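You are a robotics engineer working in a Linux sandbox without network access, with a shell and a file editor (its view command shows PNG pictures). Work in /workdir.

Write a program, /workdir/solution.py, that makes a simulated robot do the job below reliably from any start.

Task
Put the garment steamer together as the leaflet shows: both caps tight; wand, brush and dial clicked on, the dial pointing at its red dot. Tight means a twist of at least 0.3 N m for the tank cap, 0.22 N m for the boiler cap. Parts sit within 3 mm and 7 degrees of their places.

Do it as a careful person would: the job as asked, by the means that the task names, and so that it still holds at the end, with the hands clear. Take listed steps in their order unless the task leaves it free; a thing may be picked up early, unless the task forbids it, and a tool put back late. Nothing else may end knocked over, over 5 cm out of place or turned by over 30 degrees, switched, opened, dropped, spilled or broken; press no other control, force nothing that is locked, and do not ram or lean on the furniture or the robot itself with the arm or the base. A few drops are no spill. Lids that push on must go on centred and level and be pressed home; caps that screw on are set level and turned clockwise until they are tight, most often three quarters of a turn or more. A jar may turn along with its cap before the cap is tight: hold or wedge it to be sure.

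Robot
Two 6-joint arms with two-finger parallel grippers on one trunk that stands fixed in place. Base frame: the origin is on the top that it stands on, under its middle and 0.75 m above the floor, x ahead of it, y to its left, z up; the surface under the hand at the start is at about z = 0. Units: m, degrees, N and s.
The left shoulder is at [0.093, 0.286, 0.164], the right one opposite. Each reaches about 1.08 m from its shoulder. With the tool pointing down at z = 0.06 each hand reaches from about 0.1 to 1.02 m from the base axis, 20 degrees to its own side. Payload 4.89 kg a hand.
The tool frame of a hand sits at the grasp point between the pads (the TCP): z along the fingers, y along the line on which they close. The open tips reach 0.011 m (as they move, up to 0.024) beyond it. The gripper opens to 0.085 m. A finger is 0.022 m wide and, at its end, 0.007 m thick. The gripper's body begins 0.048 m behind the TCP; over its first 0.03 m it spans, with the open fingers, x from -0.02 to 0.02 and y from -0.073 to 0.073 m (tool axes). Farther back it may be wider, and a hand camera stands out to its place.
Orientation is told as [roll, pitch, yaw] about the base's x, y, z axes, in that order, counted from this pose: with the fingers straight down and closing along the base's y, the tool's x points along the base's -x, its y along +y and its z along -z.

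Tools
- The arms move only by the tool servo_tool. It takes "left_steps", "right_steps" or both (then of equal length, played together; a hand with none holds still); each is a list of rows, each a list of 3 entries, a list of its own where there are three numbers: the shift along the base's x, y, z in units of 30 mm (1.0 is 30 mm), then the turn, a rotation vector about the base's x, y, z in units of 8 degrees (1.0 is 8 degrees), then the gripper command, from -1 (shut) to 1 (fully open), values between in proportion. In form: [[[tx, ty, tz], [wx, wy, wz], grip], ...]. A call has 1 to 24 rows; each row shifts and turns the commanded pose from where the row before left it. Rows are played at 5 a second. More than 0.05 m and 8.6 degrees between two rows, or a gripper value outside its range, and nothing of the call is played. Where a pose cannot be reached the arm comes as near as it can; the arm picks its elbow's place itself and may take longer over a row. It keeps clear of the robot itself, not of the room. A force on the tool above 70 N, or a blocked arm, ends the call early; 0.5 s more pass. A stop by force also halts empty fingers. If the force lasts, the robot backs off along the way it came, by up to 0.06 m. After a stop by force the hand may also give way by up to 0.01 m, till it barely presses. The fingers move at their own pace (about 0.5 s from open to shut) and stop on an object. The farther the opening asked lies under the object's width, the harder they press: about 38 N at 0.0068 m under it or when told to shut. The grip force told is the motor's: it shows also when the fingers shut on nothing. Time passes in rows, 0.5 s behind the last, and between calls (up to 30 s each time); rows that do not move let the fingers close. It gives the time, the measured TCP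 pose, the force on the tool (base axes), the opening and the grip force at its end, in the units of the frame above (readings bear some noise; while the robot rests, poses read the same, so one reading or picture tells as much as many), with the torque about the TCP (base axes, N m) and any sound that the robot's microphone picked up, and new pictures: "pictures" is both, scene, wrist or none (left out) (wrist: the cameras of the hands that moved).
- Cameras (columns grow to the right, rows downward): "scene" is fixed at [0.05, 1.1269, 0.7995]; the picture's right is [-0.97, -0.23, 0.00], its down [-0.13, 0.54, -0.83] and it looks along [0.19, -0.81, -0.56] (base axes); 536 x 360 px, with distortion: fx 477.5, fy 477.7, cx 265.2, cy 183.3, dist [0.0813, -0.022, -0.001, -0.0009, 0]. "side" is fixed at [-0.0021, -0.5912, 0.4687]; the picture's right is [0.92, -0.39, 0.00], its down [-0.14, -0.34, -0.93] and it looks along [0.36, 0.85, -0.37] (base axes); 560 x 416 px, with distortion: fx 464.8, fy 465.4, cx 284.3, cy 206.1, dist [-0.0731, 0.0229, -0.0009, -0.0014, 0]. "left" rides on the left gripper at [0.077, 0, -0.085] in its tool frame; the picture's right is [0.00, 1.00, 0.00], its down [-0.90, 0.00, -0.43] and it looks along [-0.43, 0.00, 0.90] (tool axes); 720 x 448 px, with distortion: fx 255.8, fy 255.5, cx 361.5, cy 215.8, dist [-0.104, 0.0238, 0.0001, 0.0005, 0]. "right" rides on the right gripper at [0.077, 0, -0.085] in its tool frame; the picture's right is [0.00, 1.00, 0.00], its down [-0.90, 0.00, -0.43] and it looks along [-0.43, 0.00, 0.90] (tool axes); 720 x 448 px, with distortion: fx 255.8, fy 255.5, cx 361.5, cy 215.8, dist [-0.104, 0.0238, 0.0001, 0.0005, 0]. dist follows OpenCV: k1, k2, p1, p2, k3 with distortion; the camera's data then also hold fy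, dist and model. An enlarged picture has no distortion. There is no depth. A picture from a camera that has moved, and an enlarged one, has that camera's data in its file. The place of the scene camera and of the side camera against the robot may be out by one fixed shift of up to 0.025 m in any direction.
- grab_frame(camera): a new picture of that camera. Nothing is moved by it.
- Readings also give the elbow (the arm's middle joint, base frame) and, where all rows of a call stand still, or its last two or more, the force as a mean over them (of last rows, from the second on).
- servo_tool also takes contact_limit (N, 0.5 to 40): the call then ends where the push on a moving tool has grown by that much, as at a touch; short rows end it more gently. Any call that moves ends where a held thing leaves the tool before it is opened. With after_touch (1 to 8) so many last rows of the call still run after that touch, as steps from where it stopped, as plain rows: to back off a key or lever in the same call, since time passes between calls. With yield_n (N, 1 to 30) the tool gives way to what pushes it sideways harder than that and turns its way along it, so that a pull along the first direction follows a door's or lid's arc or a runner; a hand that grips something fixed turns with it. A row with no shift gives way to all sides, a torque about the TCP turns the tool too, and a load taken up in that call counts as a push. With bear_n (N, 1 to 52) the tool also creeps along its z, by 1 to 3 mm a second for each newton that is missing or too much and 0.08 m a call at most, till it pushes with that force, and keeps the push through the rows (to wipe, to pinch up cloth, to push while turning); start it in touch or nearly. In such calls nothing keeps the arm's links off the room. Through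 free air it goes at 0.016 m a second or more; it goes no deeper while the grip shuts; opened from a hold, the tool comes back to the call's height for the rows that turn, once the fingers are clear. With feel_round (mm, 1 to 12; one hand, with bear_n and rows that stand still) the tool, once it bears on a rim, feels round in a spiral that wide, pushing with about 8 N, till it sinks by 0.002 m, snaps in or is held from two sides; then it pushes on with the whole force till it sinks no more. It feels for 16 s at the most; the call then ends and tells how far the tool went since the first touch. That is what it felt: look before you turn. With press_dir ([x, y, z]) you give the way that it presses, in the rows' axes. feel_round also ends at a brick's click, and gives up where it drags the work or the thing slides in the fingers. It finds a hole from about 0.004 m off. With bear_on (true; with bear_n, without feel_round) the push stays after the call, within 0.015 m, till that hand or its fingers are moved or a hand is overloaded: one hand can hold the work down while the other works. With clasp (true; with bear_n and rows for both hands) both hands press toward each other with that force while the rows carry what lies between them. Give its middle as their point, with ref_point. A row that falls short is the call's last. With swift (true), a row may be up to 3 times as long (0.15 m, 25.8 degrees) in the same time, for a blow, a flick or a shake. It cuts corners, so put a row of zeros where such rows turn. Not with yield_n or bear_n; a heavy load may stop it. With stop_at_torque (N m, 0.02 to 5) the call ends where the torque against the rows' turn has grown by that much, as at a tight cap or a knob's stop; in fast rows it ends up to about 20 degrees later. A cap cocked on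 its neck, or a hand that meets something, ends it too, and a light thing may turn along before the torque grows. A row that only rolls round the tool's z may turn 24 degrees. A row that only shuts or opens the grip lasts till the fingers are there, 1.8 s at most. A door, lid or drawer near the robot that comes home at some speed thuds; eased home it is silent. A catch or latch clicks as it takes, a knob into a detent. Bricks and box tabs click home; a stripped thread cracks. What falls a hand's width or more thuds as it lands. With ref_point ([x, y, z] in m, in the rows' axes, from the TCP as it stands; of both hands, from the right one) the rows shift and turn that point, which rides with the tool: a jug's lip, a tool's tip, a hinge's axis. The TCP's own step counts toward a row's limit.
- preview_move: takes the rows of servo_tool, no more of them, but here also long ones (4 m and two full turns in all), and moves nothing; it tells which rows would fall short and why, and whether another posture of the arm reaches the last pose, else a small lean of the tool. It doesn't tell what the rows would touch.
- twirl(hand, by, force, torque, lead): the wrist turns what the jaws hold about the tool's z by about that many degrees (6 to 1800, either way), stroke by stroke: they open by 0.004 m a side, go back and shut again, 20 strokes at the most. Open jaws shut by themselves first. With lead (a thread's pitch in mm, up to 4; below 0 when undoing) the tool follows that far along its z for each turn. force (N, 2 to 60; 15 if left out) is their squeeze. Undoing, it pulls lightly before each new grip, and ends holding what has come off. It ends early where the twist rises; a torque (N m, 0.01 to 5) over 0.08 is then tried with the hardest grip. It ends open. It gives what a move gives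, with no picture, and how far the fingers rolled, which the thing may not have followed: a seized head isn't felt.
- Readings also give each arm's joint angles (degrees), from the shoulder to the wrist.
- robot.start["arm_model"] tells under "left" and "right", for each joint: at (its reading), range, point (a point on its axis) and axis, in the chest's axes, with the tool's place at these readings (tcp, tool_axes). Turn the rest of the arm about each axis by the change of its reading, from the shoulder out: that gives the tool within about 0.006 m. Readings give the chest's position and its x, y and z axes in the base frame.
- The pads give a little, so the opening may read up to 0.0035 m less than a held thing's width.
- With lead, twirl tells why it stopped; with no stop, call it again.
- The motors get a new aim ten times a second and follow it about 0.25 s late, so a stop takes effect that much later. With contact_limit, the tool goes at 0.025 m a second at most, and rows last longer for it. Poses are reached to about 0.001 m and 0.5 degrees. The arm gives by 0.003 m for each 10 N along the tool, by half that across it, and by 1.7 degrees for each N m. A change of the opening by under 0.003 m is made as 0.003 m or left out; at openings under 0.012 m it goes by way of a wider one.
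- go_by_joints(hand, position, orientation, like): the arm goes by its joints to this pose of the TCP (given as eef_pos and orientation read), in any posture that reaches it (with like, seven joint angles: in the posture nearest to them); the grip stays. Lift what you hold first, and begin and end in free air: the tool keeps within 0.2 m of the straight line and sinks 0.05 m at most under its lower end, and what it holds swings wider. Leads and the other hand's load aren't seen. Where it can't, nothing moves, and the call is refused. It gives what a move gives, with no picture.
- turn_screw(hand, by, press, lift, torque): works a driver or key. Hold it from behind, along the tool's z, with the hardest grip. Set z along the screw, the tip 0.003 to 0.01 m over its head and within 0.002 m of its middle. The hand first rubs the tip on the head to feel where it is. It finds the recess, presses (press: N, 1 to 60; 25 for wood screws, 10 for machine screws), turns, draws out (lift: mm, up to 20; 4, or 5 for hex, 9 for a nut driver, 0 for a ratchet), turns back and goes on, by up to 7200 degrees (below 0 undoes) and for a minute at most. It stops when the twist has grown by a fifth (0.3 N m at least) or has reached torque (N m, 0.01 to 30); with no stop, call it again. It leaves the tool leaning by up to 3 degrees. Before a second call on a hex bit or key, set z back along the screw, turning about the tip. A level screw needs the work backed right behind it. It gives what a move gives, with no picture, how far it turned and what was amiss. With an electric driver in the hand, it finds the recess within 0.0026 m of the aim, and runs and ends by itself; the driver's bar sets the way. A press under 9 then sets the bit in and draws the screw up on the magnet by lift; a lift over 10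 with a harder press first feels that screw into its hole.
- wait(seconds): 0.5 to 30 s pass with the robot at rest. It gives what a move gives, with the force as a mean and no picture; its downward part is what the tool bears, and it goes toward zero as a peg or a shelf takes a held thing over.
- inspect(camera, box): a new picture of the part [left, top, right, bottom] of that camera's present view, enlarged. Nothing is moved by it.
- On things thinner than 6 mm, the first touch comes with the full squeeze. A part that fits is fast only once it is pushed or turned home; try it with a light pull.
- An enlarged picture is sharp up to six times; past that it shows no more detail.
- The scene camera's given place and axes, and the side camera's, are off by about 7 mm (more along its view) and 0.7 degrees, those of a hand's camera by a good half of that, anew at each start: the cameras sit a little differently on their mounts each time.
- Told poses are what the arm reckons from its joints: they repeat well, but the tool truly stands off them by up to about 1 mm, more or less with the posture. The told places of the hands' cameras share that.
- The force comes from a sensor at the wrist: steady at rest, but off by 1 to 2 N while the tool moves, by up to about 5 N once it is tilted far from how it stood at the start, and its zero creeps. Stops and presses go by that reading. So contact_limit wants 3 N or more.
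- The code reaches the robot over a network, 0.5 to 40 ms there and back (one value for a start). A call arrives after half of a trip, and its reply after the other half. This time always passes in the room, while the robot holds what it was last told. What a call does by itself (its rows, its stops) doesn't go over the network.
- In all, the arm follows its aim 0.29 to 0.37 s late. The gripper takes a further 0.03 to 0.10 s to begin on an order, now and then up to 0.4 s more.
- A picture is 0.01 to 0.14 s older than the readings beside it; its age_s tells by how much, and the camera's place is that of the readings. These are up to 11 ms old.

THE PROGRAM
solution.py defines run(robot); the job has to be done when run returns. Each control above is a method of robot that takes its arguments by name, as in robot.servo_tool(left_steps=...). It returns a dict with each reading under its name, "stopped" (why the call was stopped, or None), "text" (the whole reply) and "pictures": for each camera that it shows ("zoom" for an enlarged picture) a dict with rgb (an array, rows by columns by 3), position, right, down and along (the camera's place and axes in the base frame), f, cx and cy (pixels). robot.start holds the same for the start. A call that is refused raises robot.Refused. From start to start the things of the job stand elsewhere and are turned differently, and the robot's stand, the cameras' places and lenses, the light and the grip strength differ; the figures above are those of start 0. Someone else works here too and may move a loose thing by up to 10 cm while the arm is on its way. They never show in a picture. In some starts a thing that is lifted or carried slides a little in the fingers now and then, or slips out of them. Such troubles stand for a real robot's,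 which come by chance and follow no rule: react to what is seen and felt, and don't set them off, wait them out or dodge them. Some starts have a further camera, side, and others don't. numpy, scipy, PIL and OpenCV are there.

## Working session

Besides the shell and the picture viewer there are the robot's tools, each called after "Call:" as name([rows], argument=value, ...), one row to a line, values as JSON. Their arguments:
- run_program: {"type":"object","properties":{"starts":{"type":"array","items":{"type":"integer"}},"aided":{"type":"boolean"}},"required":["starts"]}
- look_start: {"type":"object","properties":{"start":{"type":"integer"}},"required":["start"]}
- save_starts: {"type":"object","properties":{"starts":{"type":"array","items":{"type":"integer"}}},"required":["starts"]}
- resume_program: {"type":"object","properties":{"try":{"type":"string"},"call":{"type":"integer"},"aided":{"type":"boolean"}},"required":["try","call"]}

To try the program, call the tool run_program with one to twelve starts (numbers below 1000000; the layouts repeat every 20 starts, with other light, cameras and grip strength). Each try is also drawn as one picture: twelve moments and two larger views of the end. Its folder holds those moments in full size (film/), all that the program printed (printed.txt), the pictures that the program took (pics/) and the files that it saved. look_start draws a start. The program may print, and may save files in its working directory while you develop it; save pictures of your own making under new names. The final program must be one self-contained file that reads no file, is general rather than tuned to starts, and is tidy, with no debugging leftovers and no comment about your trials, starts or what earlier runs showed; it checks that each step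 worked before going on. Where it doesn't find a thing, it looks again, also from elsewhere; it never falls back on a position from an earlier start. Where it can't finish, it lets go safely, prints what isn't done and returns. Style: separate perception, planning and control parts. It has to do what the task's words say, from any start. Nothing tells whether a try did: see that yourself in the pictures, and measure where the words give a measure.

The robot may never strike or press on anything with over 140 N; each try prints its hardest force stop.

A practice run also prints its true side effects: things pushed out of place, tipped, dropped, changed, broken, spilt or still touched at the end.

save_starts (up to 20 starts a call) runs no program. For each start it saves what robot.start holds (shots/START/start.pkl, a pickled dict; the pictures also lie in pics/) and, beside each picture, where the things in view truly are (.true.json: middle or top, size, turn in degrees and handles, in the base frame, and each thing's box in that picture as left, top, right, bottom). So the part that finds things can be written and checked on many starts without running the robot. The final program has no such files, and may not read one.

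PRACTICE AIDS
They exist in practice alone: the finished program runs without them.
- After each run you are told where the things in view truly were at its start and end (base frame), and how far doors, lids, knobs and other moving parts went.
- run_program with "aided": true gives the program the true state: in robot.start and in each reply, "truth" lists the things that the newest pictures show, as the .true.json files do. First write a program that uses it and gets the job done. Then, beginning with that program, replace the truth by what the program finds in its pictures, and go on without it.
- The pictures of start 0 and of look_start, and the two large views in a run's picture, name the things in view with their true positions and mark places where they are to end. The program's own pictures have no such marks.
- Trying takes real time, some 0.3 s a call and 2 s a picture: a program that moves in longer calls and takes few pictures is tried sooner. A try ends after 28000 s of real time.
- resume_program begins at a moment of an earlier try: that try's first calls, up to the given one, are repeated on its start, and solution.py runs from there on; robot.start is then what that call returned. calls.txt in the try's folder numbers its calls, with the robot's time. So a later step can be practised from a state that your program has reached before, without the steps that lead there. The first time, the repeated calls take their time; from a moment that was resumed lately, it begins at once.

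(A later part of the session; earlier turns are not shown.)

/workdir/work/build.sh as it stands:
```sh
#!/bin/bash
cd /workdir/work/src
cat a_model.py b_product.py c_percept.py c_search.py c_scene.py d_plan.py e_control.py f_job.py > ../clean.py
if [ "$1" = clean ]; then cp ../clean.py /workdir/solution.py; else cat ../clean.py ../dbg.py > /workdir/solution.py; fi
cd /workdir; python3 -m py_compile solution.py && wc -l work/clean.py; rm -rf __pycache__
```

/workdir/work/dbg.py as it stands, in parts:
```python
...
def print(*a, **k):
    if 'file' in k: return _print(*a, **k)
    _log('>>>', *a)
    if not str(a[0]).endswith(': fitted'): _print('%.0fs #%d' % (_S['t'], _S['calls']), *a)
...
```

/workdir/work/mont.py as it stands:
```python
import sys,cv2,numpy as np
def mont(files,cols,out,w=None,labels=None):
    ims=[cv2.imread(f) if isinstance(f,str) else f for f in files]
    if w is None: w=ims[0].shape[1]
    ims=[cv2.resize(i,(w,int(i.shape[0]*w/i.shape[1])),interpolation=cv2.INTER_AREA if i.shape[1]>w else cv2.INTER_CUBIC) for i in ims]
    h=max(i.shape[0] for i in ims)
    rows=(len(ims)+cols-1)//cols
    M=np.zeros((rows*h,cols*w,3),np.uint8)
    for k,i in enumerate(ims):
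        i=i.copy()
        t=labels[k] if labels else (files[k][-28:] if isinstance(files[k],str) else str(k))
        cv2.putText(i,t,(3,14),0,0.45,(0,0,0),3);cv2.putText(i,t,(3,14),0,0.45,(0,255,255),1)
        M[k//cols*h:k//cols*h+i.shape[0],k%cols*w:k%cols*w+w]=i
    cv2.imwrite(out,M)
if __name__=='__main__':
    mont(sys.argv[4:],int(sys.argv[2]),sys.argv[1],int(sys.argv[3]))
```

Call:
run_program(starts=[18])

```text
start 18: the program ran to its end; ended at 42 s after 31 calls; force stops 1, the hardest at 70 N; side effects: none; picture: runs/067_start18/film.png
truly, at the start (base frame, m): steamer base middle [0.311, 0.165, 0.036], turned -172.0 degrees; limescale trap middle [0.245, 0.328, 0.032], turned -90.0 degrees; seal ring middle [0.279, -0.051, 0.009], turned -30.0 degrees; water tank middle [0.415, 0.3, 0.045], turned -90.0 degrees; filter cartridge middle [0.33, 0.326, 0.039], turned -90.0 degrees; boiler cap middle [0.288, -0.12, 0.022], turned 0.0 degrees; steam dial middle [0.211, 0.282, 0.012], turned -140.0 degrees; tank cap middle [0.285, 0.28, 0.02], turned -90.0 degrees; steam wand middle [0.425, -0.1, 0.072], turned -90.0 degrees; fabric brush middle [0.357, -0.1, 0.013], turned -90.0 degrees; front flap middle [0.57, 0.533, 0.295], turned to 0.0 degrees (shut 0.0, open 90.0); front flap middle [0.575, 0.523, 0.379], turned to 0.0 degrees (shut 0.0, open 90.0); front flap middle [0.572, 0.537, 0.211], turned to 0.0 degrees (shut 0.0, open 90.0); steamer leaflet middle [0.69, 0.108, 0.3], turned -90.0 degrees; front flap middle [0.569, 0.506, 0.462], turned to 0.0 degrees (shut 0.0, open 90.0); front flap middle [0.578, 0.54, 0.127], turned to 0.0 degrees (shut 0.0, open 90.0)
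truly, at the end (base frame, m): steamer base middle [0.311, 0.165, 0.036], turned -172.0 degrees; limescale trap middle [0.245, 0.328, 0.032], turned -90.0 degrees; seal ring middle [0.28, -0.047, 0.009], turned -32.0 degrees; water tank middle [0.415, 0.3, 0.045], turned -90.0 degrees; filter cartridge middle [0.33, 0.326, 0.039], turned -90.0 degrees; boiler cap middle [0.287, -0.113, 0.022], turned -2.0 degrees; steam dial middle [0.211, 0.282, 0.012], turned -140.0 degrees; tank cap middle [0.285, 0.28, 0.02], turned -90.0 degrees; steam wand middle [0.425, -0.094, 0.072], turned -92.0 degrees; fabric brush middle [0.357, -0.097, 0.013], turned -91.0 degrees; wand tray middle [0.325, -0.097, 0.011], turned -92.0 degrees; bagged black top middle [0.307, -0.334, 0.014], turned -92.0 degrees; bagged grey top middle [0.279, -0.341, 0.033], turned -91.0 degrees; front flap middle [0.573, 0.166, 0.043], turned to 0.0 degrees (shut 0.0, open 90.0); front flap middle [0.579, 0.165, 0.127], turned to 0.0 degrees (shut 0.0, open 90.0); ribbon middle [0.661, -0.075, 0.001], its own corners [[0.726, -0.046, 0.001], [0.725, -0.097, 0.001], [0.72, -0.115, 0.001], [0.728, -0.064, 0.001]], 100% lying open
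truly, parts that move: front flap turns from 0 (shut) to 90 (open) degrees: 0 at the start, 0 to 0 on the way, 0 at the end; front flap turns from 0 (shut) to 90 (open) degrees: 0 at the start, 0 to 0 on the way, 0 at the end; front flap turns from 0 (shut) to 90 (open) degrees: 0 at the start, 0 to 0 on the way, 0 at the end; front flap turns from 0 (shut) to 90 (open) degrees: 0 at the start, 0 to 0 on the way, 0 at the end; front flap turns from 0 (shut) to 90 (open) degrees: 0 at the start, 0 to 0 on the way, 0 at the end; front flap turns from 0 (shut) to 90 (open) degrees: 0 at the start, 0 to 0 on the way, 0 at the end; front flap turns from 0 (shut) to 90 (open) degrees: 0 at the start, 0 to 0 on the way, 0 at the end; front flap turns from 0 (shut) to 90 (open) degrees: 0 at the start, 0 to 0 on the way, 0 at the end
down R [278.5 -51.   26.7] 52.4 0.1 [-0.5, 0.5, 0.5] [-0.09, -0.05, 0.01] L [443.8 420.9 293.1] [-0.4, 0.3, 0.0] 
left above R [278.4 -51.2  26.6] 52.4 0.0 [-1.2, 0.8, 0.2] [-0.12, -0.1, 0.03] L [344.3 -34.3  53.3] [0.7, 0.6, 1.4] 
left touch R [278.3 -51.   26.5] 52.4 0.1 [-1.7, 0.9, -0.4] [-0.13, -0.1, 0.04] L [343.9 -34.2  26.4] [0.1, 0.9, 4.6] 
bear R [278.  -50.6  26.9] 52.4 0.0 [-2.3, 1.2, 0.6] [-0.1, -0.18, 0.12] L [344.  -33.6  25.6] [-4.7, 1.7, 43.5] 
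shut R [277.6 -51.8  27.3] 42.0 29.6 [-1.5, -2.7, 0.7] [-0.14, -0.06, -0.64] L [344.1 -33.6  25.5] [-5.2, 2.1, 43.1] 
up0 R [277.3 -51.8  27.4] 42.0 28.8 [-2.0, -3.1, -0.6] [-0.21, 0.09, -0.67] L [344.2 -33.6  25.5] [-4.5, 2.0, 42.9] 
up1 R [277.9 -51.9  27.8] 42.0 29.0 [-2.5, -2.9, -4.8] [-0.02, -0.17, 0.1] L [344.3 -33.6  25.5] [-4.2, 2.9, 44.7] 
up2 R [277.4 -51.8  28.9] 42.0 29.0 [-0.4, -1.8, -6.2] [-0.12, -0.08, -0.61] L [344.4 -33.6  25.5] [-4.2, 2.6, 43.0] 
up3 R [277.8 -51.9  30.1] 42.0 28.3 [0.2, -2.3, -6.8] [-0.12, 0.1, -0.64] L [344.5 -33.6  25.5] [-3.7, 2.1, 43.2] 
up4 R [277.4 -51.7  31.4] 42.0 28.1 [0.7, -3.1, -9.3] [-0.08, 0.05, 0.6] L [344.5 -33.6  25.5] [-3.7, 1.4, 43.1] 
wait R [277.6 -60.2  39.8] 4.3 26.8 [-4.4, -32.8, 18.3] [-0.65, 0.44, -0.32] L [345.4 -28.5  25.3] [-1.6, 24.4, 44.7] 
up5 R [280.1 -53.   41.4] 0.0 22.9 [-0.3, 0.6, -0.7] [-0.07, -0.02, 0.01] L [345.  -30.8  26.1] [0.6, 1.4, 4.2] stopped in row 4 (left hand): the force on the tool passed i
end R [279.  -52.9  71.5] 52.4 0.1 [0.0, 0.8, -0.3] [-0.12, 0.0, 0.0] L [345.1 -31.1  65.3] [0.4, 0.6, 0.0]
```

```bash
cd /workdir/work; ./build.sh clean; ls ../runs/067_start18/pics; python3 mont.py /tmp/m.png 3 520 ../runs/067_start18/pics/*zoom.png; cat ../runs/067_start18/calls.txt | cut -c1-140 | tail -16
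```

```text
1876 work/clean.py
000_left.json
000_left.png
000_right.json
000_right.png
000_scene.json
000_scene.png
000_side.json
000_side.png
005_zoom.json
005_zoom.png
016_zoom.json
016_zoom.png
019_zoom.json
019_zoom.png
023_zoom.json
023_zoom.png
026_zoom.json
026_zoom.png
032_zoom.json
032_zoom.png
033_zoom.json
033_zoom.png
036_zoom.json
036_zoom.png
16 26.4 s servo_tool
17 27.8 s servo_tool
18 27.9 s inspect
19 29.3 s servo_tool
20 30.7 s servo_tool
21 30.7 s inspect
22 32.1 s servo_tool
23 36.7 s wait
24 37.5 s servo_tool
25 38.8 s servo_tool
26 38.8 s inspect
27 38.8 s inspect
28 40.0 s servo_tool
29 40.9 s servo_tool
30 40.9 s inspect
31 41.7 s servo_tool
```

View /tmp/m.png

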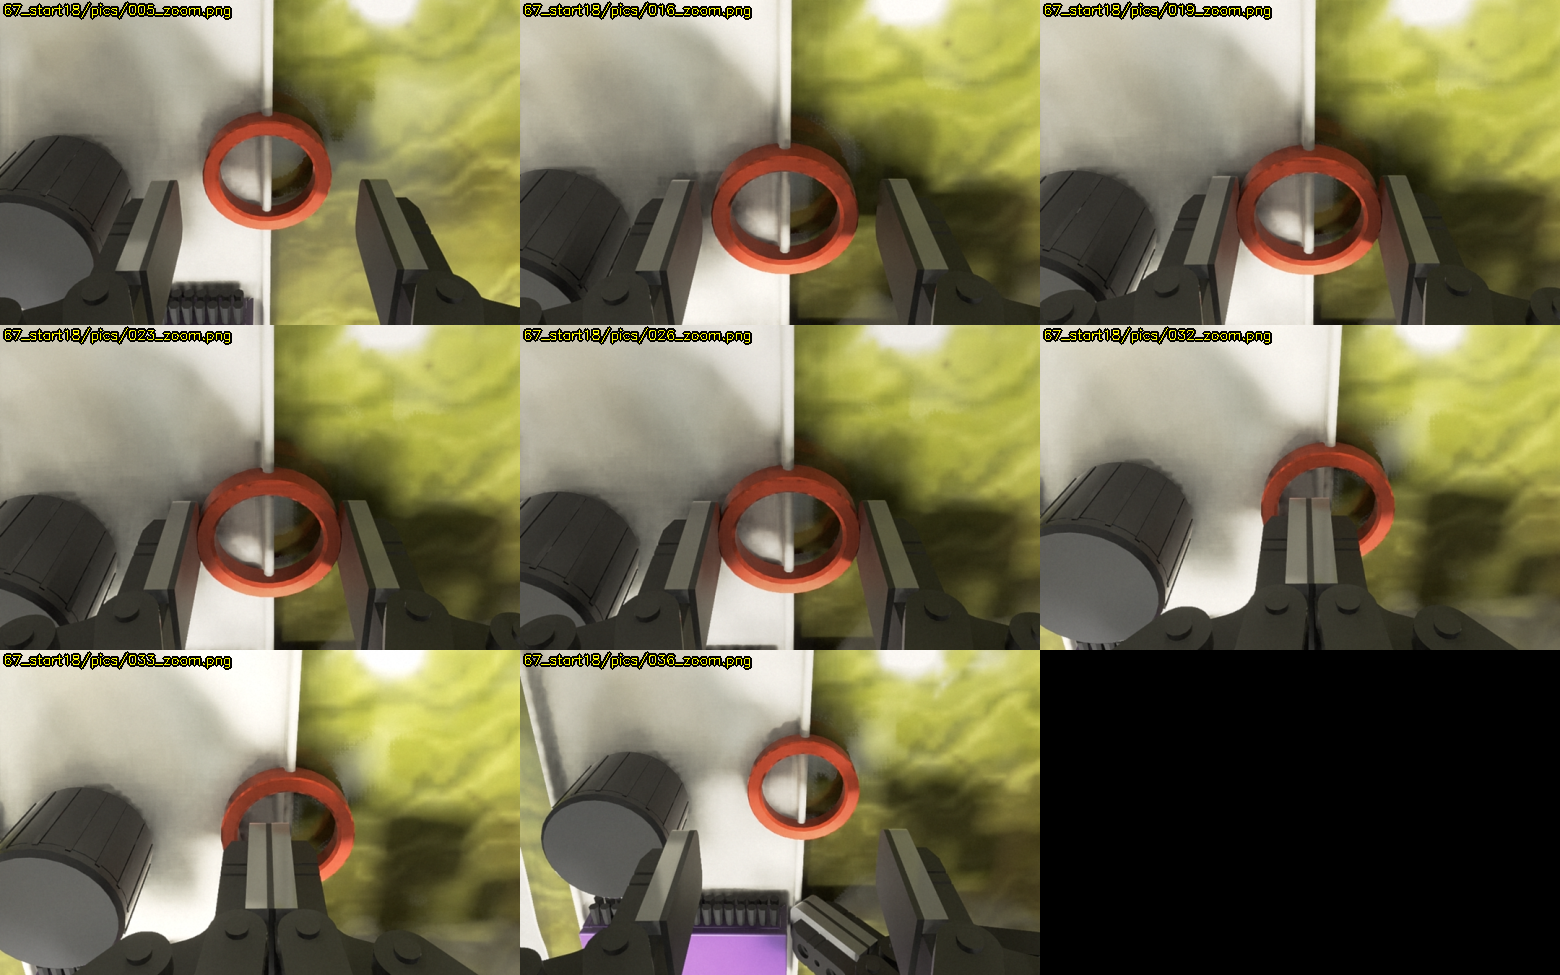

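```bash
cd /workdir; cmp solution.py work/clean.py && echo same; head -40 solution.py; grep -nE "#|print\(|open\(|import " solution.py | grep -v "^[0-9]*:# ---" | cut -c1-170; python3 - <<'EOF'
import ast,re
src=open('solution.py').read();t=ast.parse(src)
names=set()
for n in ast.walk(t):
    if isinstance(n,(ast.FunctionDef,ast.ClassDef)): names.add(n.name)
    if isinstance(n,ast.Assign):
        for x in n.targets:
            for y in ast.walk(x):
                if isinstance(y,ast.Name): names.add(y.id)
                if isinstance(y,ast.Attribute): names.add(y.attr)
    if isinstance(n,(ast.Import,ast.ImportFrom)):
        for a in n.names: names.add(a.asname or a.name)
print('used once:',[n for n in names if len(re.findall(r'\b'+re.escape(n)+r'\b',src))<2])
EOF
```

```text
same
"""Puts the garment steamer together in the order of its leaflet.

The right arm does the work and sees with its hand camera; the left arm is swung out of the way.
Sections: geometry, the product, perception, planning, control, the job.
Lengths are in metres and angles in degrees; the sizes of parts are written in millimetres.
"""
import collections
import contextlib
import copy
import dataclasses
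import functools
import itertools
import math

import cv2
import numpy as np
from scipy.ndimage import gaussian_filter, maximum_filter
from scipy.spatial.transform import Rotation

# ------------------------------------------------------------------------------------------------
# Geometry
# ------------------------------------------------------------------------------------------------

MM = 1e-3
UP = np.array([0.0, 0.0, 1.0])
inv = np.linalg.inv


def shift(x=0.0, y=0.0, z=0.0):
    T = np.eye(4)
    T[:3, 3] = x, y, z
    return T


def turn(x=0.0, y=0.0, z=0.0):
    """The rotation about the origin by a rotation vector."""
    T = np.eye(4)
    T[:3, :3] = Rotation.from_rotvec([x, y, z], degrees=True).as_matrix()
    return T

7:import collections
8:import contextlib
9:import copy
10:import dataclasses
11:import functools
12:import itertools
13:import math
15:import cv2
16:import numpy as np
17:from scipy.ndimage import gaussian_filter, maximum_filter
18:from scipy.spatial.transform import Rotation
21:# Geometry
208:# The product and the hand
211:# Middle hue, half width of the hue and least saturation of each colour.
384:          Solid((39, 16.6), (97, 101), sharp=False),  # covers the seam between these two, which are flush
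413:DOWN = np.diag([-1.0, 1.0, -1.0, 1.0])  # the tool with its fingers straight down
477:# Perception
697:CONVINCING = 0.3    # agreement at which a close view confirms a pose
698:LIKELY = 0.4        # agreement at which a find among many guesses is believed
699:CERTAIN = 0.75      # agreement at which nothing better is looked for
700:UNDECIDED = 0.22    # contrast between that of marks and that of a plain face
847:PLAY = (0.7, 0.7, 0.5, 0, 0, 0.7)  # how far a fitted part may stand off its seat, in mm and degrees
848:BASE_SPREAD = (5, 5, 0, 0, 0, 3)  # how far the base may stand from where it was first found
849:FREE_SPIN = 10  # how far a round part may be turned from where it is believed to point
850:FLOORS = (3 * MM, 50 * MM)  # heights at which a part may lie: on the bench or a tray, and on the base
1074:# Planning
1077:LEAN = 56  # how far the hand may lean from straight down
1078:DEPTHS = range(12, -3, -2)  # how much deeper than its nominal place a pinch may go, in mm
1143:    BACK = 0.555      # the boxes at the back of the bench begin here
1144:    CLUTTER = 0.12    # to the sides of the job's things, other things may pile up this high
1145:    RIM = 0.01        # the height of the trays' rims
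1146:    TRAVEL = 0.2      # the height to which the hand must be able to rise wherever it goes
1148:    TRUNK = 0.09      # the robot's own trunk ends here
1149:    BENCH = tuple(itertools.product((0.2, 0.33, 0.45), (0.0, 0.1, 0.19)))  # places between the trays
1153:        self.blocked = []  # poses of the tool at which the fingers met something unforeseen
1243:                rating -= sum(doubt(apply(taking, footprint(grip, side))) for side in (-1, 1))
1365:    floor = -6 * MM if grip.soft else MM  # a soft part may be let go a little above its place
1380:def footprint(grip, side):
1387:# Control
1444:        if far:  # The joints' scatter averages out; a lasting offset is taken up by degrees.
1502:# The job
1505:# Places of the TCP (x, y, yaw) from which the bench is looked over: first the middle, then further out.
1522:    # Getting about and looking
1600:    # Handling
1624:        # The tips reach further as they close; if that may be onto a tray's rim, the arm gets time to give.
1628:        # The pads centre and square the part; along them it stays as it stood.
1705:    # Fitting
1833:            self.askew.append(part)  # Pulling it off again would lift the whole steamer.
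1842:                print(f"{thing.name}: {trouble}")
1852:            print(f"{part.name}: fitted")
1872:        print(f"Stopped: {trouble}")
1876:    print(f"Not done: {', '.join(left)}" if left else "The steamer is put together.")
used once: []
```

```bash
cd /workdir; cat work/src/c_scene.py
```

```text
PLAY = (0.7, 0.7, 0.5, 0, 0, 0.7)  # how far a fitted part may stand off its seat, in mm and degrees
BASE_SPREAD = (5, 5, 0, 0, 0, 3)  # how far the base may stand from where it was first found
FREE_SPIN = 10  # how far a round part may be turned from where it is believed to point
FLOORS = (3 * MM, 50 * MM)  # heights at which a part may lie: on the bench or a tray, and on the base


class Scene:
    """Where the things are believed to be, which are already fitted, and what the hand holds."""

    def __init__(self):
        self.poses, self.origins, self.fitted, self.load = {}, {}, [], None

    def bodies(self, *without):
        things = [(thing.shape, T) for thing, T in self.poses.items() if thing not in without]
        return things + [(thing.holder, T) for thing, T in self.origins.items() if thing.holder]

    def seat(self, part):
        return self.poses[part.host] @ part.on_host

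    def put(self, thing, T):
        """Notes a thing's pose. The base and all that is fitted to it move as one."""
        if thing in self.fitted:
            return self.put(thing.host, T @ inv(thing.on_host))
        self.poses[thing] = T
        for part in self.fitted:
            self.poses[part] = self.seat(part)

    def forget(self, part):
        self.poses.pop(part, None)

    def lose_load(self):
        self.forget(self.load.part)
        self.load = None

    def misfit(self, part, T):
        """A pose against the part's seat: mm aside, mm above, and degrees tilted and turned."""
        local = inv(self.seat(part)) @ T
        turned = abs(heading(local[:, 0])) if part.marks else 0
        return np.hypot(*local[:2, 3]) / MM, local[2, 3] / MM, tilt(local), turned

    def ready_for(self, part):
        return part.host is BASE or part.host in self.fitted

    def engaged(self, part, T):
        """Whether the part has gone on as far as it does before it is fastened."""
        if not self.ready_for(part):
            return False
        aside, above, tilted, turned = self.misfit(part, T)
        return aside < 2.8 and -3 < above < part.loose + 2.5 and tilted < 6 and (part.round or turned < 6)

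    def aligned(self, part, T):
        """Whether the part is engaged and points the right way."""
        return self.engaged(part, T) and self.misfit(part, T)[3] < 5

    def hangs(self, part, T):
        """Whether a soft part has caught on its way down round its neck."""
        aside, above = self.misfit(part, T)[:2]
        return part.grip.soft and aside < 9 and above < part.entry - 8 and not self.engaged(part, T)

    def _settle(self, part, guess, views, widest):
        """Refines a loose part's pose; one that is nearly upright is taken to lean only on good evidence."""
        fitting = functools.partial(measure, part.shape, views=views, others=self.bodies(part), widest=widest)
        plain = levelled(guess, part.shape.middle) if tilt(guess) < 20 else guess
        spin = FREE_SPIN if part.round else 3
        leaning = (fitting(guess, spread=(3, 3, 3, lean, lean, spin)) for lean in (5,))
        return plainest(fitting(plain, spread=(3, 3, 3, 0, 0, spin)), leaning)

    def confirm(self, part, views):
        """Measures a loose part near its believed pose; forgets it unless the last view shows it there."""
        self.poses[part] = self._settle(part, self.poses[part], views, 2).pose
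        if agreement(part.shape, self.poses[part], views[-1:], self.bodies(part)) < CONVINCING:
            self.forget(part)
        return part in self.poses

    def check_ends(self, part, view):
        """Whether a hollow part that may have fallen lies the way round that was believed; if not, that is noted."""
        if part not in self.origins or not part.shape.solids[0].hollow:
            return True
        findings = []
        for guess in self.poses[part], self.poses[part] @ part.end_for_end:
            T = self._settle(part, guess, [view], 2).pose
            if part.marks:
                T = facing(part.marks, T, [view], self.bodies(part)).pose
            T = self._settle(part, T, [view], 2).pose
            findings.append(Finding(evidence(part.shape, T, view, self.bodies(part)), T))
        if findings[1].score <= 1.3 * findings[0].score:
            return True
        self.poses[part] = findings[1].pose
        return False

    def confirm_host(self, host, views):
        """Measures the steamer as a whole and then its host part; tells whether the last view shows it."""
        whole, others = assembly(len(self.fitted)), self.bodies(BASE, *self.fitted)
        fitting = functools.partial(measure, whole, views=views, others=others)
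        guess = raised(self.poses[BASE], -self.poses[BASE][2, 3])
        dragged = (fitting(guess @ turn(z=angle), spread=(6, 6, 1, 0, 0, 4), widest=4) for angle in (0, -7, -14))
        T = plainest(fitting(guess, spread=(3, 3, 1, 0, 0, 2)), dragged).pose
        if agreement(whole, T, views[-1:], others) < CONVINCING:
            return False
        self.put(BASE, T)
        self.put(host, measure(host.shape, self.poses[host], views, self.bodies(host), PLAY, 1).pose)
        return True

    def confirm_seated(self, part, views):
        """Whether the views show the part home on its host."""
        self.poses[part] = self.seat(part)
        self.confirm_host(part.host, views)
        self.poses[part] = self.seat(part)
        if self.confirm(part, views) and part.round and part.marks:
            self.face(part, views[-1:])
            self.confirm(part, views)
        T = self.poses.get(part)
        return T is not None and self.engaged(part, T) and self.misfit(part, T)[1] < 2.2

    def face(self, part, views):
        """Tells the part's front from its back if the views allow; returns how clearly they show its marks."""
        contrast, self.poses[part] = facing(part.marks, self.poses[part], views, self.bodies(part))
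        return contrast

    def measure_load(self, view, gap):
        """Notes how the load sits in the fingers: it may have rolled, slid down or swung."""
        load, tool = self.load, view.hand[0][1]
        squashed = tool @ np.diag([1, min(1, gap / (load.grip.width * MM)) if load.grip.soft else 1, 1, 1])
        bare = copy.copy(view)
        bare.hand = view.hand[:1]
        spin = (FREE_SPIN if load.part.round else 1) if load.part.marks and load.rest is None else 0
        pinch = shift(z=tip_reach(load.grip.held_gap) - load.depth / 2)

        def measured(downs, swings, spread, widest=2):
            for down, swing in itertools.product(downs, swings):
                guess = squashed @ pinch @ shift(z=down * MM) @ turn(y=swing) @ inv(pinch) @ load.pose
                yield measure(load.part.shape, guess, [bare], [], (*spread, spin), widest, axes=tool)

        best = best_of(measured([0], [0], (0.7, 0.3, 0, 0, 0), 1))
        best = plainest(best, measured((0, 4, 8, 13), [0], (2, 0.4, 4, 0, 0)))
        best = plainest(best, measured((0, 5), (-6, 0, 6), (2, 0.4, 4, 0, 3)))
        if best.score < LIKELY + 0.1:
            best = plainest(best, measured([0], (-45, -30, -15, 15, 30, 45), (2, 0.4, 4, 0, 6), 3))
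        if best.score > LIKELY:
            load.pose = inv(squashed) @ best.pose

    def calibrate(self, views):
        """Fits the base and the camera's mount together; returns the mount's correction, or None."""
        told = views[0].pose
        for _ in range(2):
            self.put(BASE, fit(BASE.shape, self.poses[BASE], views, [], BASE_SPREAD, BLURS, mount_spread=MOUNT_SPREAD))
        agreed = all(agreement(BASE.shape, self.poses[BASE], [view], []) > CONVINCING for view in views[-4:])
        return inv(told) @ views[0].pose if agreed else None

    def find_base(self, views):
        """Looks for the base in views whose cameras may still be a little off."""
        whole = assembly(len(self.fitted))
        findings = []
        for match, guess in Planes(views, 3).candidates(whole, np.eye(4), 3):
            copies = [copy.copy(view) for view in views]
            score, T = measure(whole, guess, copies, [], BASE_SPREAD, 4, mount_spread=MOUNT_SPREAD)
            if score > LIKELY:
                findings.append(Finding(match * score, T))
        if findings:
            self.put(BASE, best_of(findings).pose)
        return bool(findings)

    def find_parts(self, views, wanted):
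        """Checks each loose part's place against the views, and looks for those that are not there.

        The wanted part may have fallen, so it is looked for in every way that it can lie.
        """
        loose = [part for part in STEPS if part not in self.fitted and not (self.load and self.load.part is part)]
        for part in loose:
            if part in self.poses and self._judge(part, self.poses[part], views).score < LIKELY:
                self.forget(part)
        planes = Planes(views, 1.5)
        for part in sorted(loose, key=lambda part: part is wanted):
            if part not in self.poses:
                upright = [guess for _, guess in planes.candidates(part.shape, shift(z=FLOORS[0]), 4)]
                if part is not wanted:
                    best = best_of(self._judge(part, guess, views) for guess in upright)
                else:
                    best = self._pick(part, upright + self._fallen(part, planes), views)
                    if best.score < LIKELY + 0.1:
                        best = best_of([best, self._pick(part, self._leaning(part, planes), views)])
                if best.score > LIKELY:
                    self.poses[part] = best.pose

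    def _fallen(self, part, planes):
        """Guesses at a part that lies on the level, or has fallen onto its seat."""
        rests = [raised(rest, floor) for floor in FLOORS for rest in part.rests][1:]
        guesses = [guess for rest in rests for _, guess in planes.candidates(part.shape, rest, 6, new=True)]
        for height in np.arange(0, part.entry, 7) * MM if self.ready_for(part) else ():
            leans = [turn(z=angle) @ turn(x=lean) for lean in (15, 35) for angle in range(0, 360, 45) if part.grip.soft]
            guesses += [self.seat(part) @ shift(z=height) @ lean for lean in (np.eye(4), *leans)]
        return guesses

    def _leaning(self, part, planes):
        """Guesses at a part that leans on something, at any angle."""
        spins = [0] if part.round else range(0, 360, 30)
        leans = [turn(y=lean) @ turn(z=spin) for lean in range(30, 180, 30) for spin in spins]
        rests = [raised(lean, FLOORS[0] - part.shape.lowest(lean)) for lean in leans]
        findings = ranked(found for rest in rests for found in planes.candidates(part.shape, rest, 4, new=True))
        return [guess for _, guess in findings[:24]]

    def _pick(self, part, guesses, views):
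        """The best of the guesses at a fallen part."""
        findings = ranked(self._judge(part, guess, views) for guess in guesses)
        propped = (self._judge(part, self._propped(part, T, views), views) for _, T in findings[:4])
        return plainest(best_of(findings), propped)

    def _propped(self, part, guess, views):
        """The guess refined for a part that may lie higher and askew, on top of another."""
        fitting = functools.partial(measure, part.shape, views=views, others=self.bodies(part), widest=4)
        return best_of(fitting(raised(guess, height), spread=(4, 4, 6, 8, 8, 5)) for height in (0, 8 * MM)).pose

    def _judge(self, part, guess, views):
        """Refines a guess and rates it; a pose inside another thing counts for nothing.

        A part that has been carried away is doubted where the bench looks as it did before.
        """
        score, T = self._settle(part, guess, views, 3)
        points = apply(T, part.shape.skin)
        if part in self.origins and np.linalg.norm((T - self.origins[part])[:3, 3]) > 20 * MM:
            score *= 0.5 + 0.5 * ramp(novelty(points, views), 0.1, 0.35)
        inside = any((other.shape.distance(apply(inv(pose), points)) < -2 * MM).mean() > 0.05
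                     for other, pose in self.poses.items() if other is not part)
        return Finding(0 if inside and not self.engaged(part, T) else score, T)
```

Call:
run_program(starts=[179,180,181,182,183,184,185,186,187,188,189,190])

```text
start 179: the program ran to its end; ended at 492 s after 270 calls; force stops 0; side effects: none; picture: runs/068_start179/film.png
truly, at the start (base frame, m): steamer base middle [0.317, 0.107, 0.036], turned 154.0 degrees; limescale trap middle [0.245, 0.328, 0.032], turned -90.0 degrees; seal ring middle [0.223, -0.084, 0.008], turned -87.0 degrees; water tank middle [0.415, 0.3, 0.045], turned -90.0 degrees; filter cartridge middle [0.33, 0.326, 0.039], turned -90.0 degrees; boiler cap middle [0.295, -0.081, 0.022], turned -87.0 degrees; steam dial middle [0.211, 0.282, 0.012], turned -140.0 degrees; tank cap middle [0.285, 0.28, 0.02], turned -90.0 degrees; steam wand middle [0.431, -0.074, 0.072], turned -87.0 degrees; fabric brush middle [0.363, -0.077, 0.013], turned -87.0 degrees; front flap middle [0.57, 0.533, 0.295], turned to 0.0 degrees (shut 0.0, open 90.0); front flap middle [0.575, 0.523, 0.379], turned to 0.0 degrees (shut 0.0, open 90.0); front flap middle [0.572, 0.537, 0.211], turned to 0.0 degrees (shut 0.0, open 90.0); steamer leaflet middle [0.69, 0.108, 0.3], turned -90.0 degrees; front flap middle [0.578, 0.54, 0.127], turned to 0.0 degrees (shut 0.0, open 90.0); dust flap middle [0.73, -0.003, 0.132], turned to 0.0 degrees (shut 0.0, open 60.0)
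truly, at the end (base frame, m): steamer base middle [0.316, 0.106, 0.036], turned 153.0 degrees; limescale trap middle [0.294, 0.093, 0.06], turned -107.0 degrees; seal ring middle [0.293, 0.093, 0.054], turned -104.0 degrees; water tank middle [0.369, 0.078, 0.091], turned 154.0 degrees; filter cartridge middle [0.369, 0.077, 0.112], turned -104.0 degrees; boiler cap middle [0.293, 0.093, 0.075], turned -64.0 degrees; steam dial middle [0.289, 0.153, 0.059], turned 152.0 degrees; tank cap middle [0.369, 0.078, 0.137], turned -149.0 degrees; steam wand middle [0.24, 0.12, 0.118], turned 152.0 degrees; fabric brush middle [0.242, 0.124, 0.18], turned 152.0 degrees; tank tray middle [0.325, 0.3, 0.012], turned -90.0 degrees; wand tray middle [0.331, -0.079, 0.011], turned -87.0 degrees; front flap middle [0.579, 0.165, 0.127], turned to 0.0 degrees (shut 0.0, open 90.0); front flap middle [0.573, 0.166, 0.043], turned to 0.0 degrees (shut 0.0, open 90.0); steamer leaflet middle [0.69, 0.108, 0.3], turned -90.0 degrees
truly, parts that move: front flap turns from 0 (shut) to 90 (open) degrees: 0 at the start, 0 to 0 on the way, 0 at the end; front flap turns from 0 (shut) to 90 (open) degrees: 0 at the start, 0 to 0 on the way, 0 at the end; front flap turns from 0 (shut) to 90 (open) degrees: 0 at the start, 0 to 0 on the way, 0 at the end; front flap turns from 0 (shut) to 90 (open) degrees: 0 at the start, 0 to 0 on the way, 0 at the end; dust flap turns from 0 (shut) to 60 (open) degrees: 0 at the start, 0 to 0 on the way, 0 at the end; mailer box lid turns from 0 (shut) to 112 (open) degrees: -0 at the start, -0 to -0 on the way, -0 at the end; front flap turns from 0 (shut) to 90 (open) degrees: 0 at the start, 0 to 0 on the way, 0 at the end; front flap turns from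 0 (shut) to 90 (open) degrees: 0 at the start, 0 to 0 on the way, 0 at the end
limescale trap: fitted
seal ring: fitted
boiler cap: fitted
dial: fitted
water tank: fitted
filter: fitted
tank cap: fitted
wand: fitted
brush: fitted
The steamer is put together.

start 180: the program ran to its end; ended at 544 s after 297 calls; force stops 0; side effects: none; picture: runs/068_start180/film.png
truly, at the start (base frame, m): steamer base middle [0.32, 0.087, 0.036], turned 159.0 degrees; limescale trap middle [0.245, 0.328, 0.032], turned -90.0 degrees; seal ring middle [0.219, -0.068, 0.008], turned -91.0 degrees; water tank middle [0.415, 0.3, 0.045], turned -90.0 degrees; filter cartridge middle [0.33, 0.326, 0.039], turned -90.0 degrees; boiler cap middle [0.287, -0.051, 0.022], turned 80.0 degrees; steam dial middle [0.211, 0.282, 0.012], turned -140.0 degrees; tank cap middle [0.285, 0.28, 0.02], turned -90.0 degrees; steam wand middle [0.427, -0.07, 0.072], turned -91.0 degrees; fabric brush middle [0.359, -0.069, 0.013], turned -91.0 degrees; front flap middle [0.57, 0.533, 0.295], turned to 0.0 degrees (shut 0.0, open 90.0); front flap middle [0.572, 0.537, 0.211], turned to 0.0 degrees (shut 0.0, open 90.0); front flap middle [0.575, 0.523, 0.379], turned to 0.0 degrees (shut 0.0, open 90.0); front flap middle [0.578, 0.54, 0.127], turned to 0.0 degrees (shut 0.0, open 90.0); front flap middle [0.569, 0.506, 0.462], turned to 0.0 degrees (shut 0.0, open 90.0); steamer leaflet middle [0.69, 0.108, 0.3], turned -90.0 degrees
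truly, at the end (base frame, m): steamer base middle [0.321, 0.089, 0.036], turned 151.0 degrees; limescale trap middle [0.298, 0.076, 0.06], turned -118.0 degrees; seal ring middle [0.298, 0.077, 0.054], turned -90.0 degrees; water tank middle [0.374, 0.06, 0.091], turned 152.0 degrees; filter cartridge middle [0.374, 0.061, 0.112], turned -120.0 degrees; boiler cap middle [0.298, 0.077, 0.075], turned 62.0 degrees; steam dial middle [0.297, 0.138, 0.059], turned 151.0 degrees; tank cap middle [0.374, 0.06, 0.137], turned -141.0 degrees; steam wand middle [0.246, 0.106, 0.118], turned 151.0 degrees; fabric brush middle [0.248, 0.11, 0.18], turned 150.0 degrees; wand tray middle [0.327, -0.069, 0.011], turned -91.0 degrees; tank tray middle [0.325, 0.3, 0.012], turned -90.0 degrees; front flap middle [0.579, 0.165, 0.127], turned to 0.0 degrees (shut 0.0, open 90.0); front flap middle [0.573, 0.166, 0.043], turned to 0.0 degrees (shut 0.0, open 90.0); steamer leaflet middle [0.69, 0.108, 0.3], turned -90.0 degrees
truly, parts that move: front flap turns from 0 (shut) to 90 (open) degrees: 0 at the start, 0 to 0 on the way, 0 at the end; front flap turns from 0 (shut) to 90 (open) degrees: 0 at the start, 0 to 0 on the way, 0 at the end; front flap turns from 0 (shut) to 90 (open) degrees: 0 at the start, 0 to 0 on the way, 0 at the end; front flap turns from 0 (shut) to 90 (open) degrees: 0 at the start, 0 to 0 on the way, 0 at the end; front flap turns from 0 (shut) to 90 (open) degrees: 0 at the start, 0 to 0 on the way, 0 at the end; front flap turns from 0 (shut) to 90 (open) degrees: 0 at the start, 0 to 0 on the way, 0 at the end; front flap turns from 0 (shut) to 90 (open) degrees: 0 at the start, 0 to 0 on the way, 0 at the end; front flap turns from 0 (shut)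 to 90 (open) degrees: 0 at the start, 0 to 0 on the way, 0 at the end
limescale trap: fitted
seal ring: fitted
boiler cap: fitted
dial: fitted
water tank: stopped in row 4 (right hand): the held thing left the tool; the commanded pose is now the measured one
water tank: fitted
filter: fitted
tank cap: fitted
wand: fitted
brush: fitted
The steamer is put together.

start 181: the program ran to its end; ended at 500 s after 268 calls; force stops 0; side effects: none; picture: runs/068_start181/film.png
truly, at the start (base frame, m): steamer base middle [0.322, 0.104, 0.036], turned 71.0 degrees; limescale trap middle [0.245, 0.328, 0.032], turned -90.0 degrees; seal ring middle [0.221, -0.084, 0.008], turned -92.0 degrees; water tank middle [0.415, 0.3, 0.045], turned -90.0 degrees; filter cartridge middle [0.33, 0.326, 0.039], turned -90.0 degrees; boiler cap middle [0.293, -0.086, 0.022], turned -92.0 degrees; steam dial middle [0.211, 0.282, 0.012], turned -140.0 degrees; tank cap middle [0.285, 0.28, 0.02], turned -90.0 degrees; steam wand middle [0.429, -0.09, 0.072], turned -92.0 degrees; fabric brush middle [0.361, -0.088, 0.013], turned -92.0 degrees; front flap middle [0.57, 0.533, 0.295], turned to 0.0 degrees (shut 0.0, open 90.0); front flap middle [0.575, 0.523, 0.379], turned to 0.0 degrees (shut 0.0, open 90.0); front flap middle [0.572, 0.537, 0.211], turned to 0.0 degrees (shut 0.0, open 90.0); front flap middle [0.569, 0.506, 0.462], turned to 0.0 degrees (shut 0.0, open 90.0); front flap middle [0.578, 0.54, 0.127], turned to 0.0 degrees (shut 0.0, open 90.0); steamer leaflet middle [0.69, 0.108, 0.3], turned -90.0 degrees
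truly, at the end (base frame, m): steamer base middle [0.321, 0.102, 0.036], turned 72.0 degrees; limescale trap middle [0.305, 0.123, 0.06], turned -99.0 degrees; seal ring middle [0.304, 0.123, 0.054], turned -39.0 degrees; water tank middle [0.302, 0.045, 0.091], turned 73.0 degrees; filter cartridge middle [0.301, 0.046, 0.112], turned -102.0 degrees; boiler cap middle [0.305, 0.122, 0.075], turned -38.0 degrees; steam dial middle [0.364, 0.136, 0.059], turned 72.0 degrees; tank cap middle [0.302, 0.045, 0.137], turned 34.0 degrees; steam wand middle [0.324, 0.179, 0.118], turned 71.0 degrees; fabric brush middle [0.328, 0.178, 0.18], turned 71.0 degrees; front flap middle [0.579, 0.165, 0.127], turned to 0.0 degrees (shut 0.0, open 90.0); tank tray middle [0.325, 0.3, 0.012], turned -90.0 degrees; front flap middle [0.573, 0.166, 0.043], turned to 0.0 degrees (shut 0.0, open 90.0); steamer leaflet middle [0.69, 0.108, 0.3], turned -90.0 degrees; wand tray middle [0.329, -0.087, 0.011], turned -92.0 degrees; mailer box lid middle [0.728, 0.164, 0.166], turned to -0.0 degrees (shut 0.0, open 112.0)
truly, parts that move: front flap turns from 0 (shut) to 90 (open) degrees: 0 at the start, 0 to 0 on the way, 0 at the end; front flap turns from 0 (shut) to 90 (open) degrees: 0 at the start, 0 to 0 on the way, 0 at the end; front flap turns from 0 (shut) to 90 (open) degrees: 0 at the start, 0 to 0 on the way, 0 at the end; front flap turns from 0 (shut) to 90 (open) degrees: 0 at the start, 0 to 0 on the way, 0 at the end; front flap turns from 0 (shut) to 90 (open) degrees: 0 at the start, 0 to 0 on the way, 0 at the end; front flap turns from 0 (shut) to 90 (open) degrees: 0 at the start, 0 to 0 on the way, 0 at the end; front flap turns from 0 (shut) to 90 (open) degrees: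 0 at the start, 0 to 0 on the way, 0 at the end; front flap turns from 0 (shut) to 90 (open) degrees: 0 at the start, 0 to 0 on the way, 0 at the end
limescale trap: fitted
seal ring: fitted
boiler cap: fitted
dial: fitted
water tank: fitted
filter: fitted
tank cap: fitted
wand: fitted
brush: fitted
The steamer is put together.

start 182: the program ran to its end; ended at 532 s after 284 calls; force stops 0; side effects: none; picture: runs/068_start182/film.png
truly, at the start (base frame, m): steamer base middle [0.294, 0.108, 0.036], turned -108.0 degrees; limescale trap middle [0.245, 0.328, 0.032], turned -90.0 degrees; seal ring middle [0.217, -0.1, 0.008], turned -90.0 degrees; water tank middle [0.415, 0.3, 0.045], turned -90.0 degrees; filter cartridge middle [0.33, 0.326, 0.039], turned -90.0 degrees; boiler cap middle [0.289, -0.1, 0.022], turned -90.0 degrees; steam dial middle [0.211, 0.282, 0.012], turned -140.0 degrees; tank cap middle [0.285, 0.28, 0.02], turned -90.0 degrees; steam wand middle [0.425, -0.1, 0.072], turned -90.0 degrees; fabric brush middle [0.357, -0.1, 0.013], turned -90.0 degrees; front flap middle [0.57, 0.533, 0.295], turned to 0.0 degrees (shut 0.0, open 90.0); front flap middle [0.572, 0.537, 0.211], turned to 0.0 degrees (shut 0.0, open 90.0); front flap middle [0.575, 0.523, 0.379], turned to 0.0 degrees (shut 0.0, open 90.0); front flap middle [0.578, 0.54, 0.127], turned to 0.0 degrees (shut 0.0, open 90.0); front flap middle [0.569, 0.506, 0.462], turned to 0.0 degrees (shut 0.0, open 90.0); mailer box middle [0.718, 0.533, 0.294], turned -90.0 degrees
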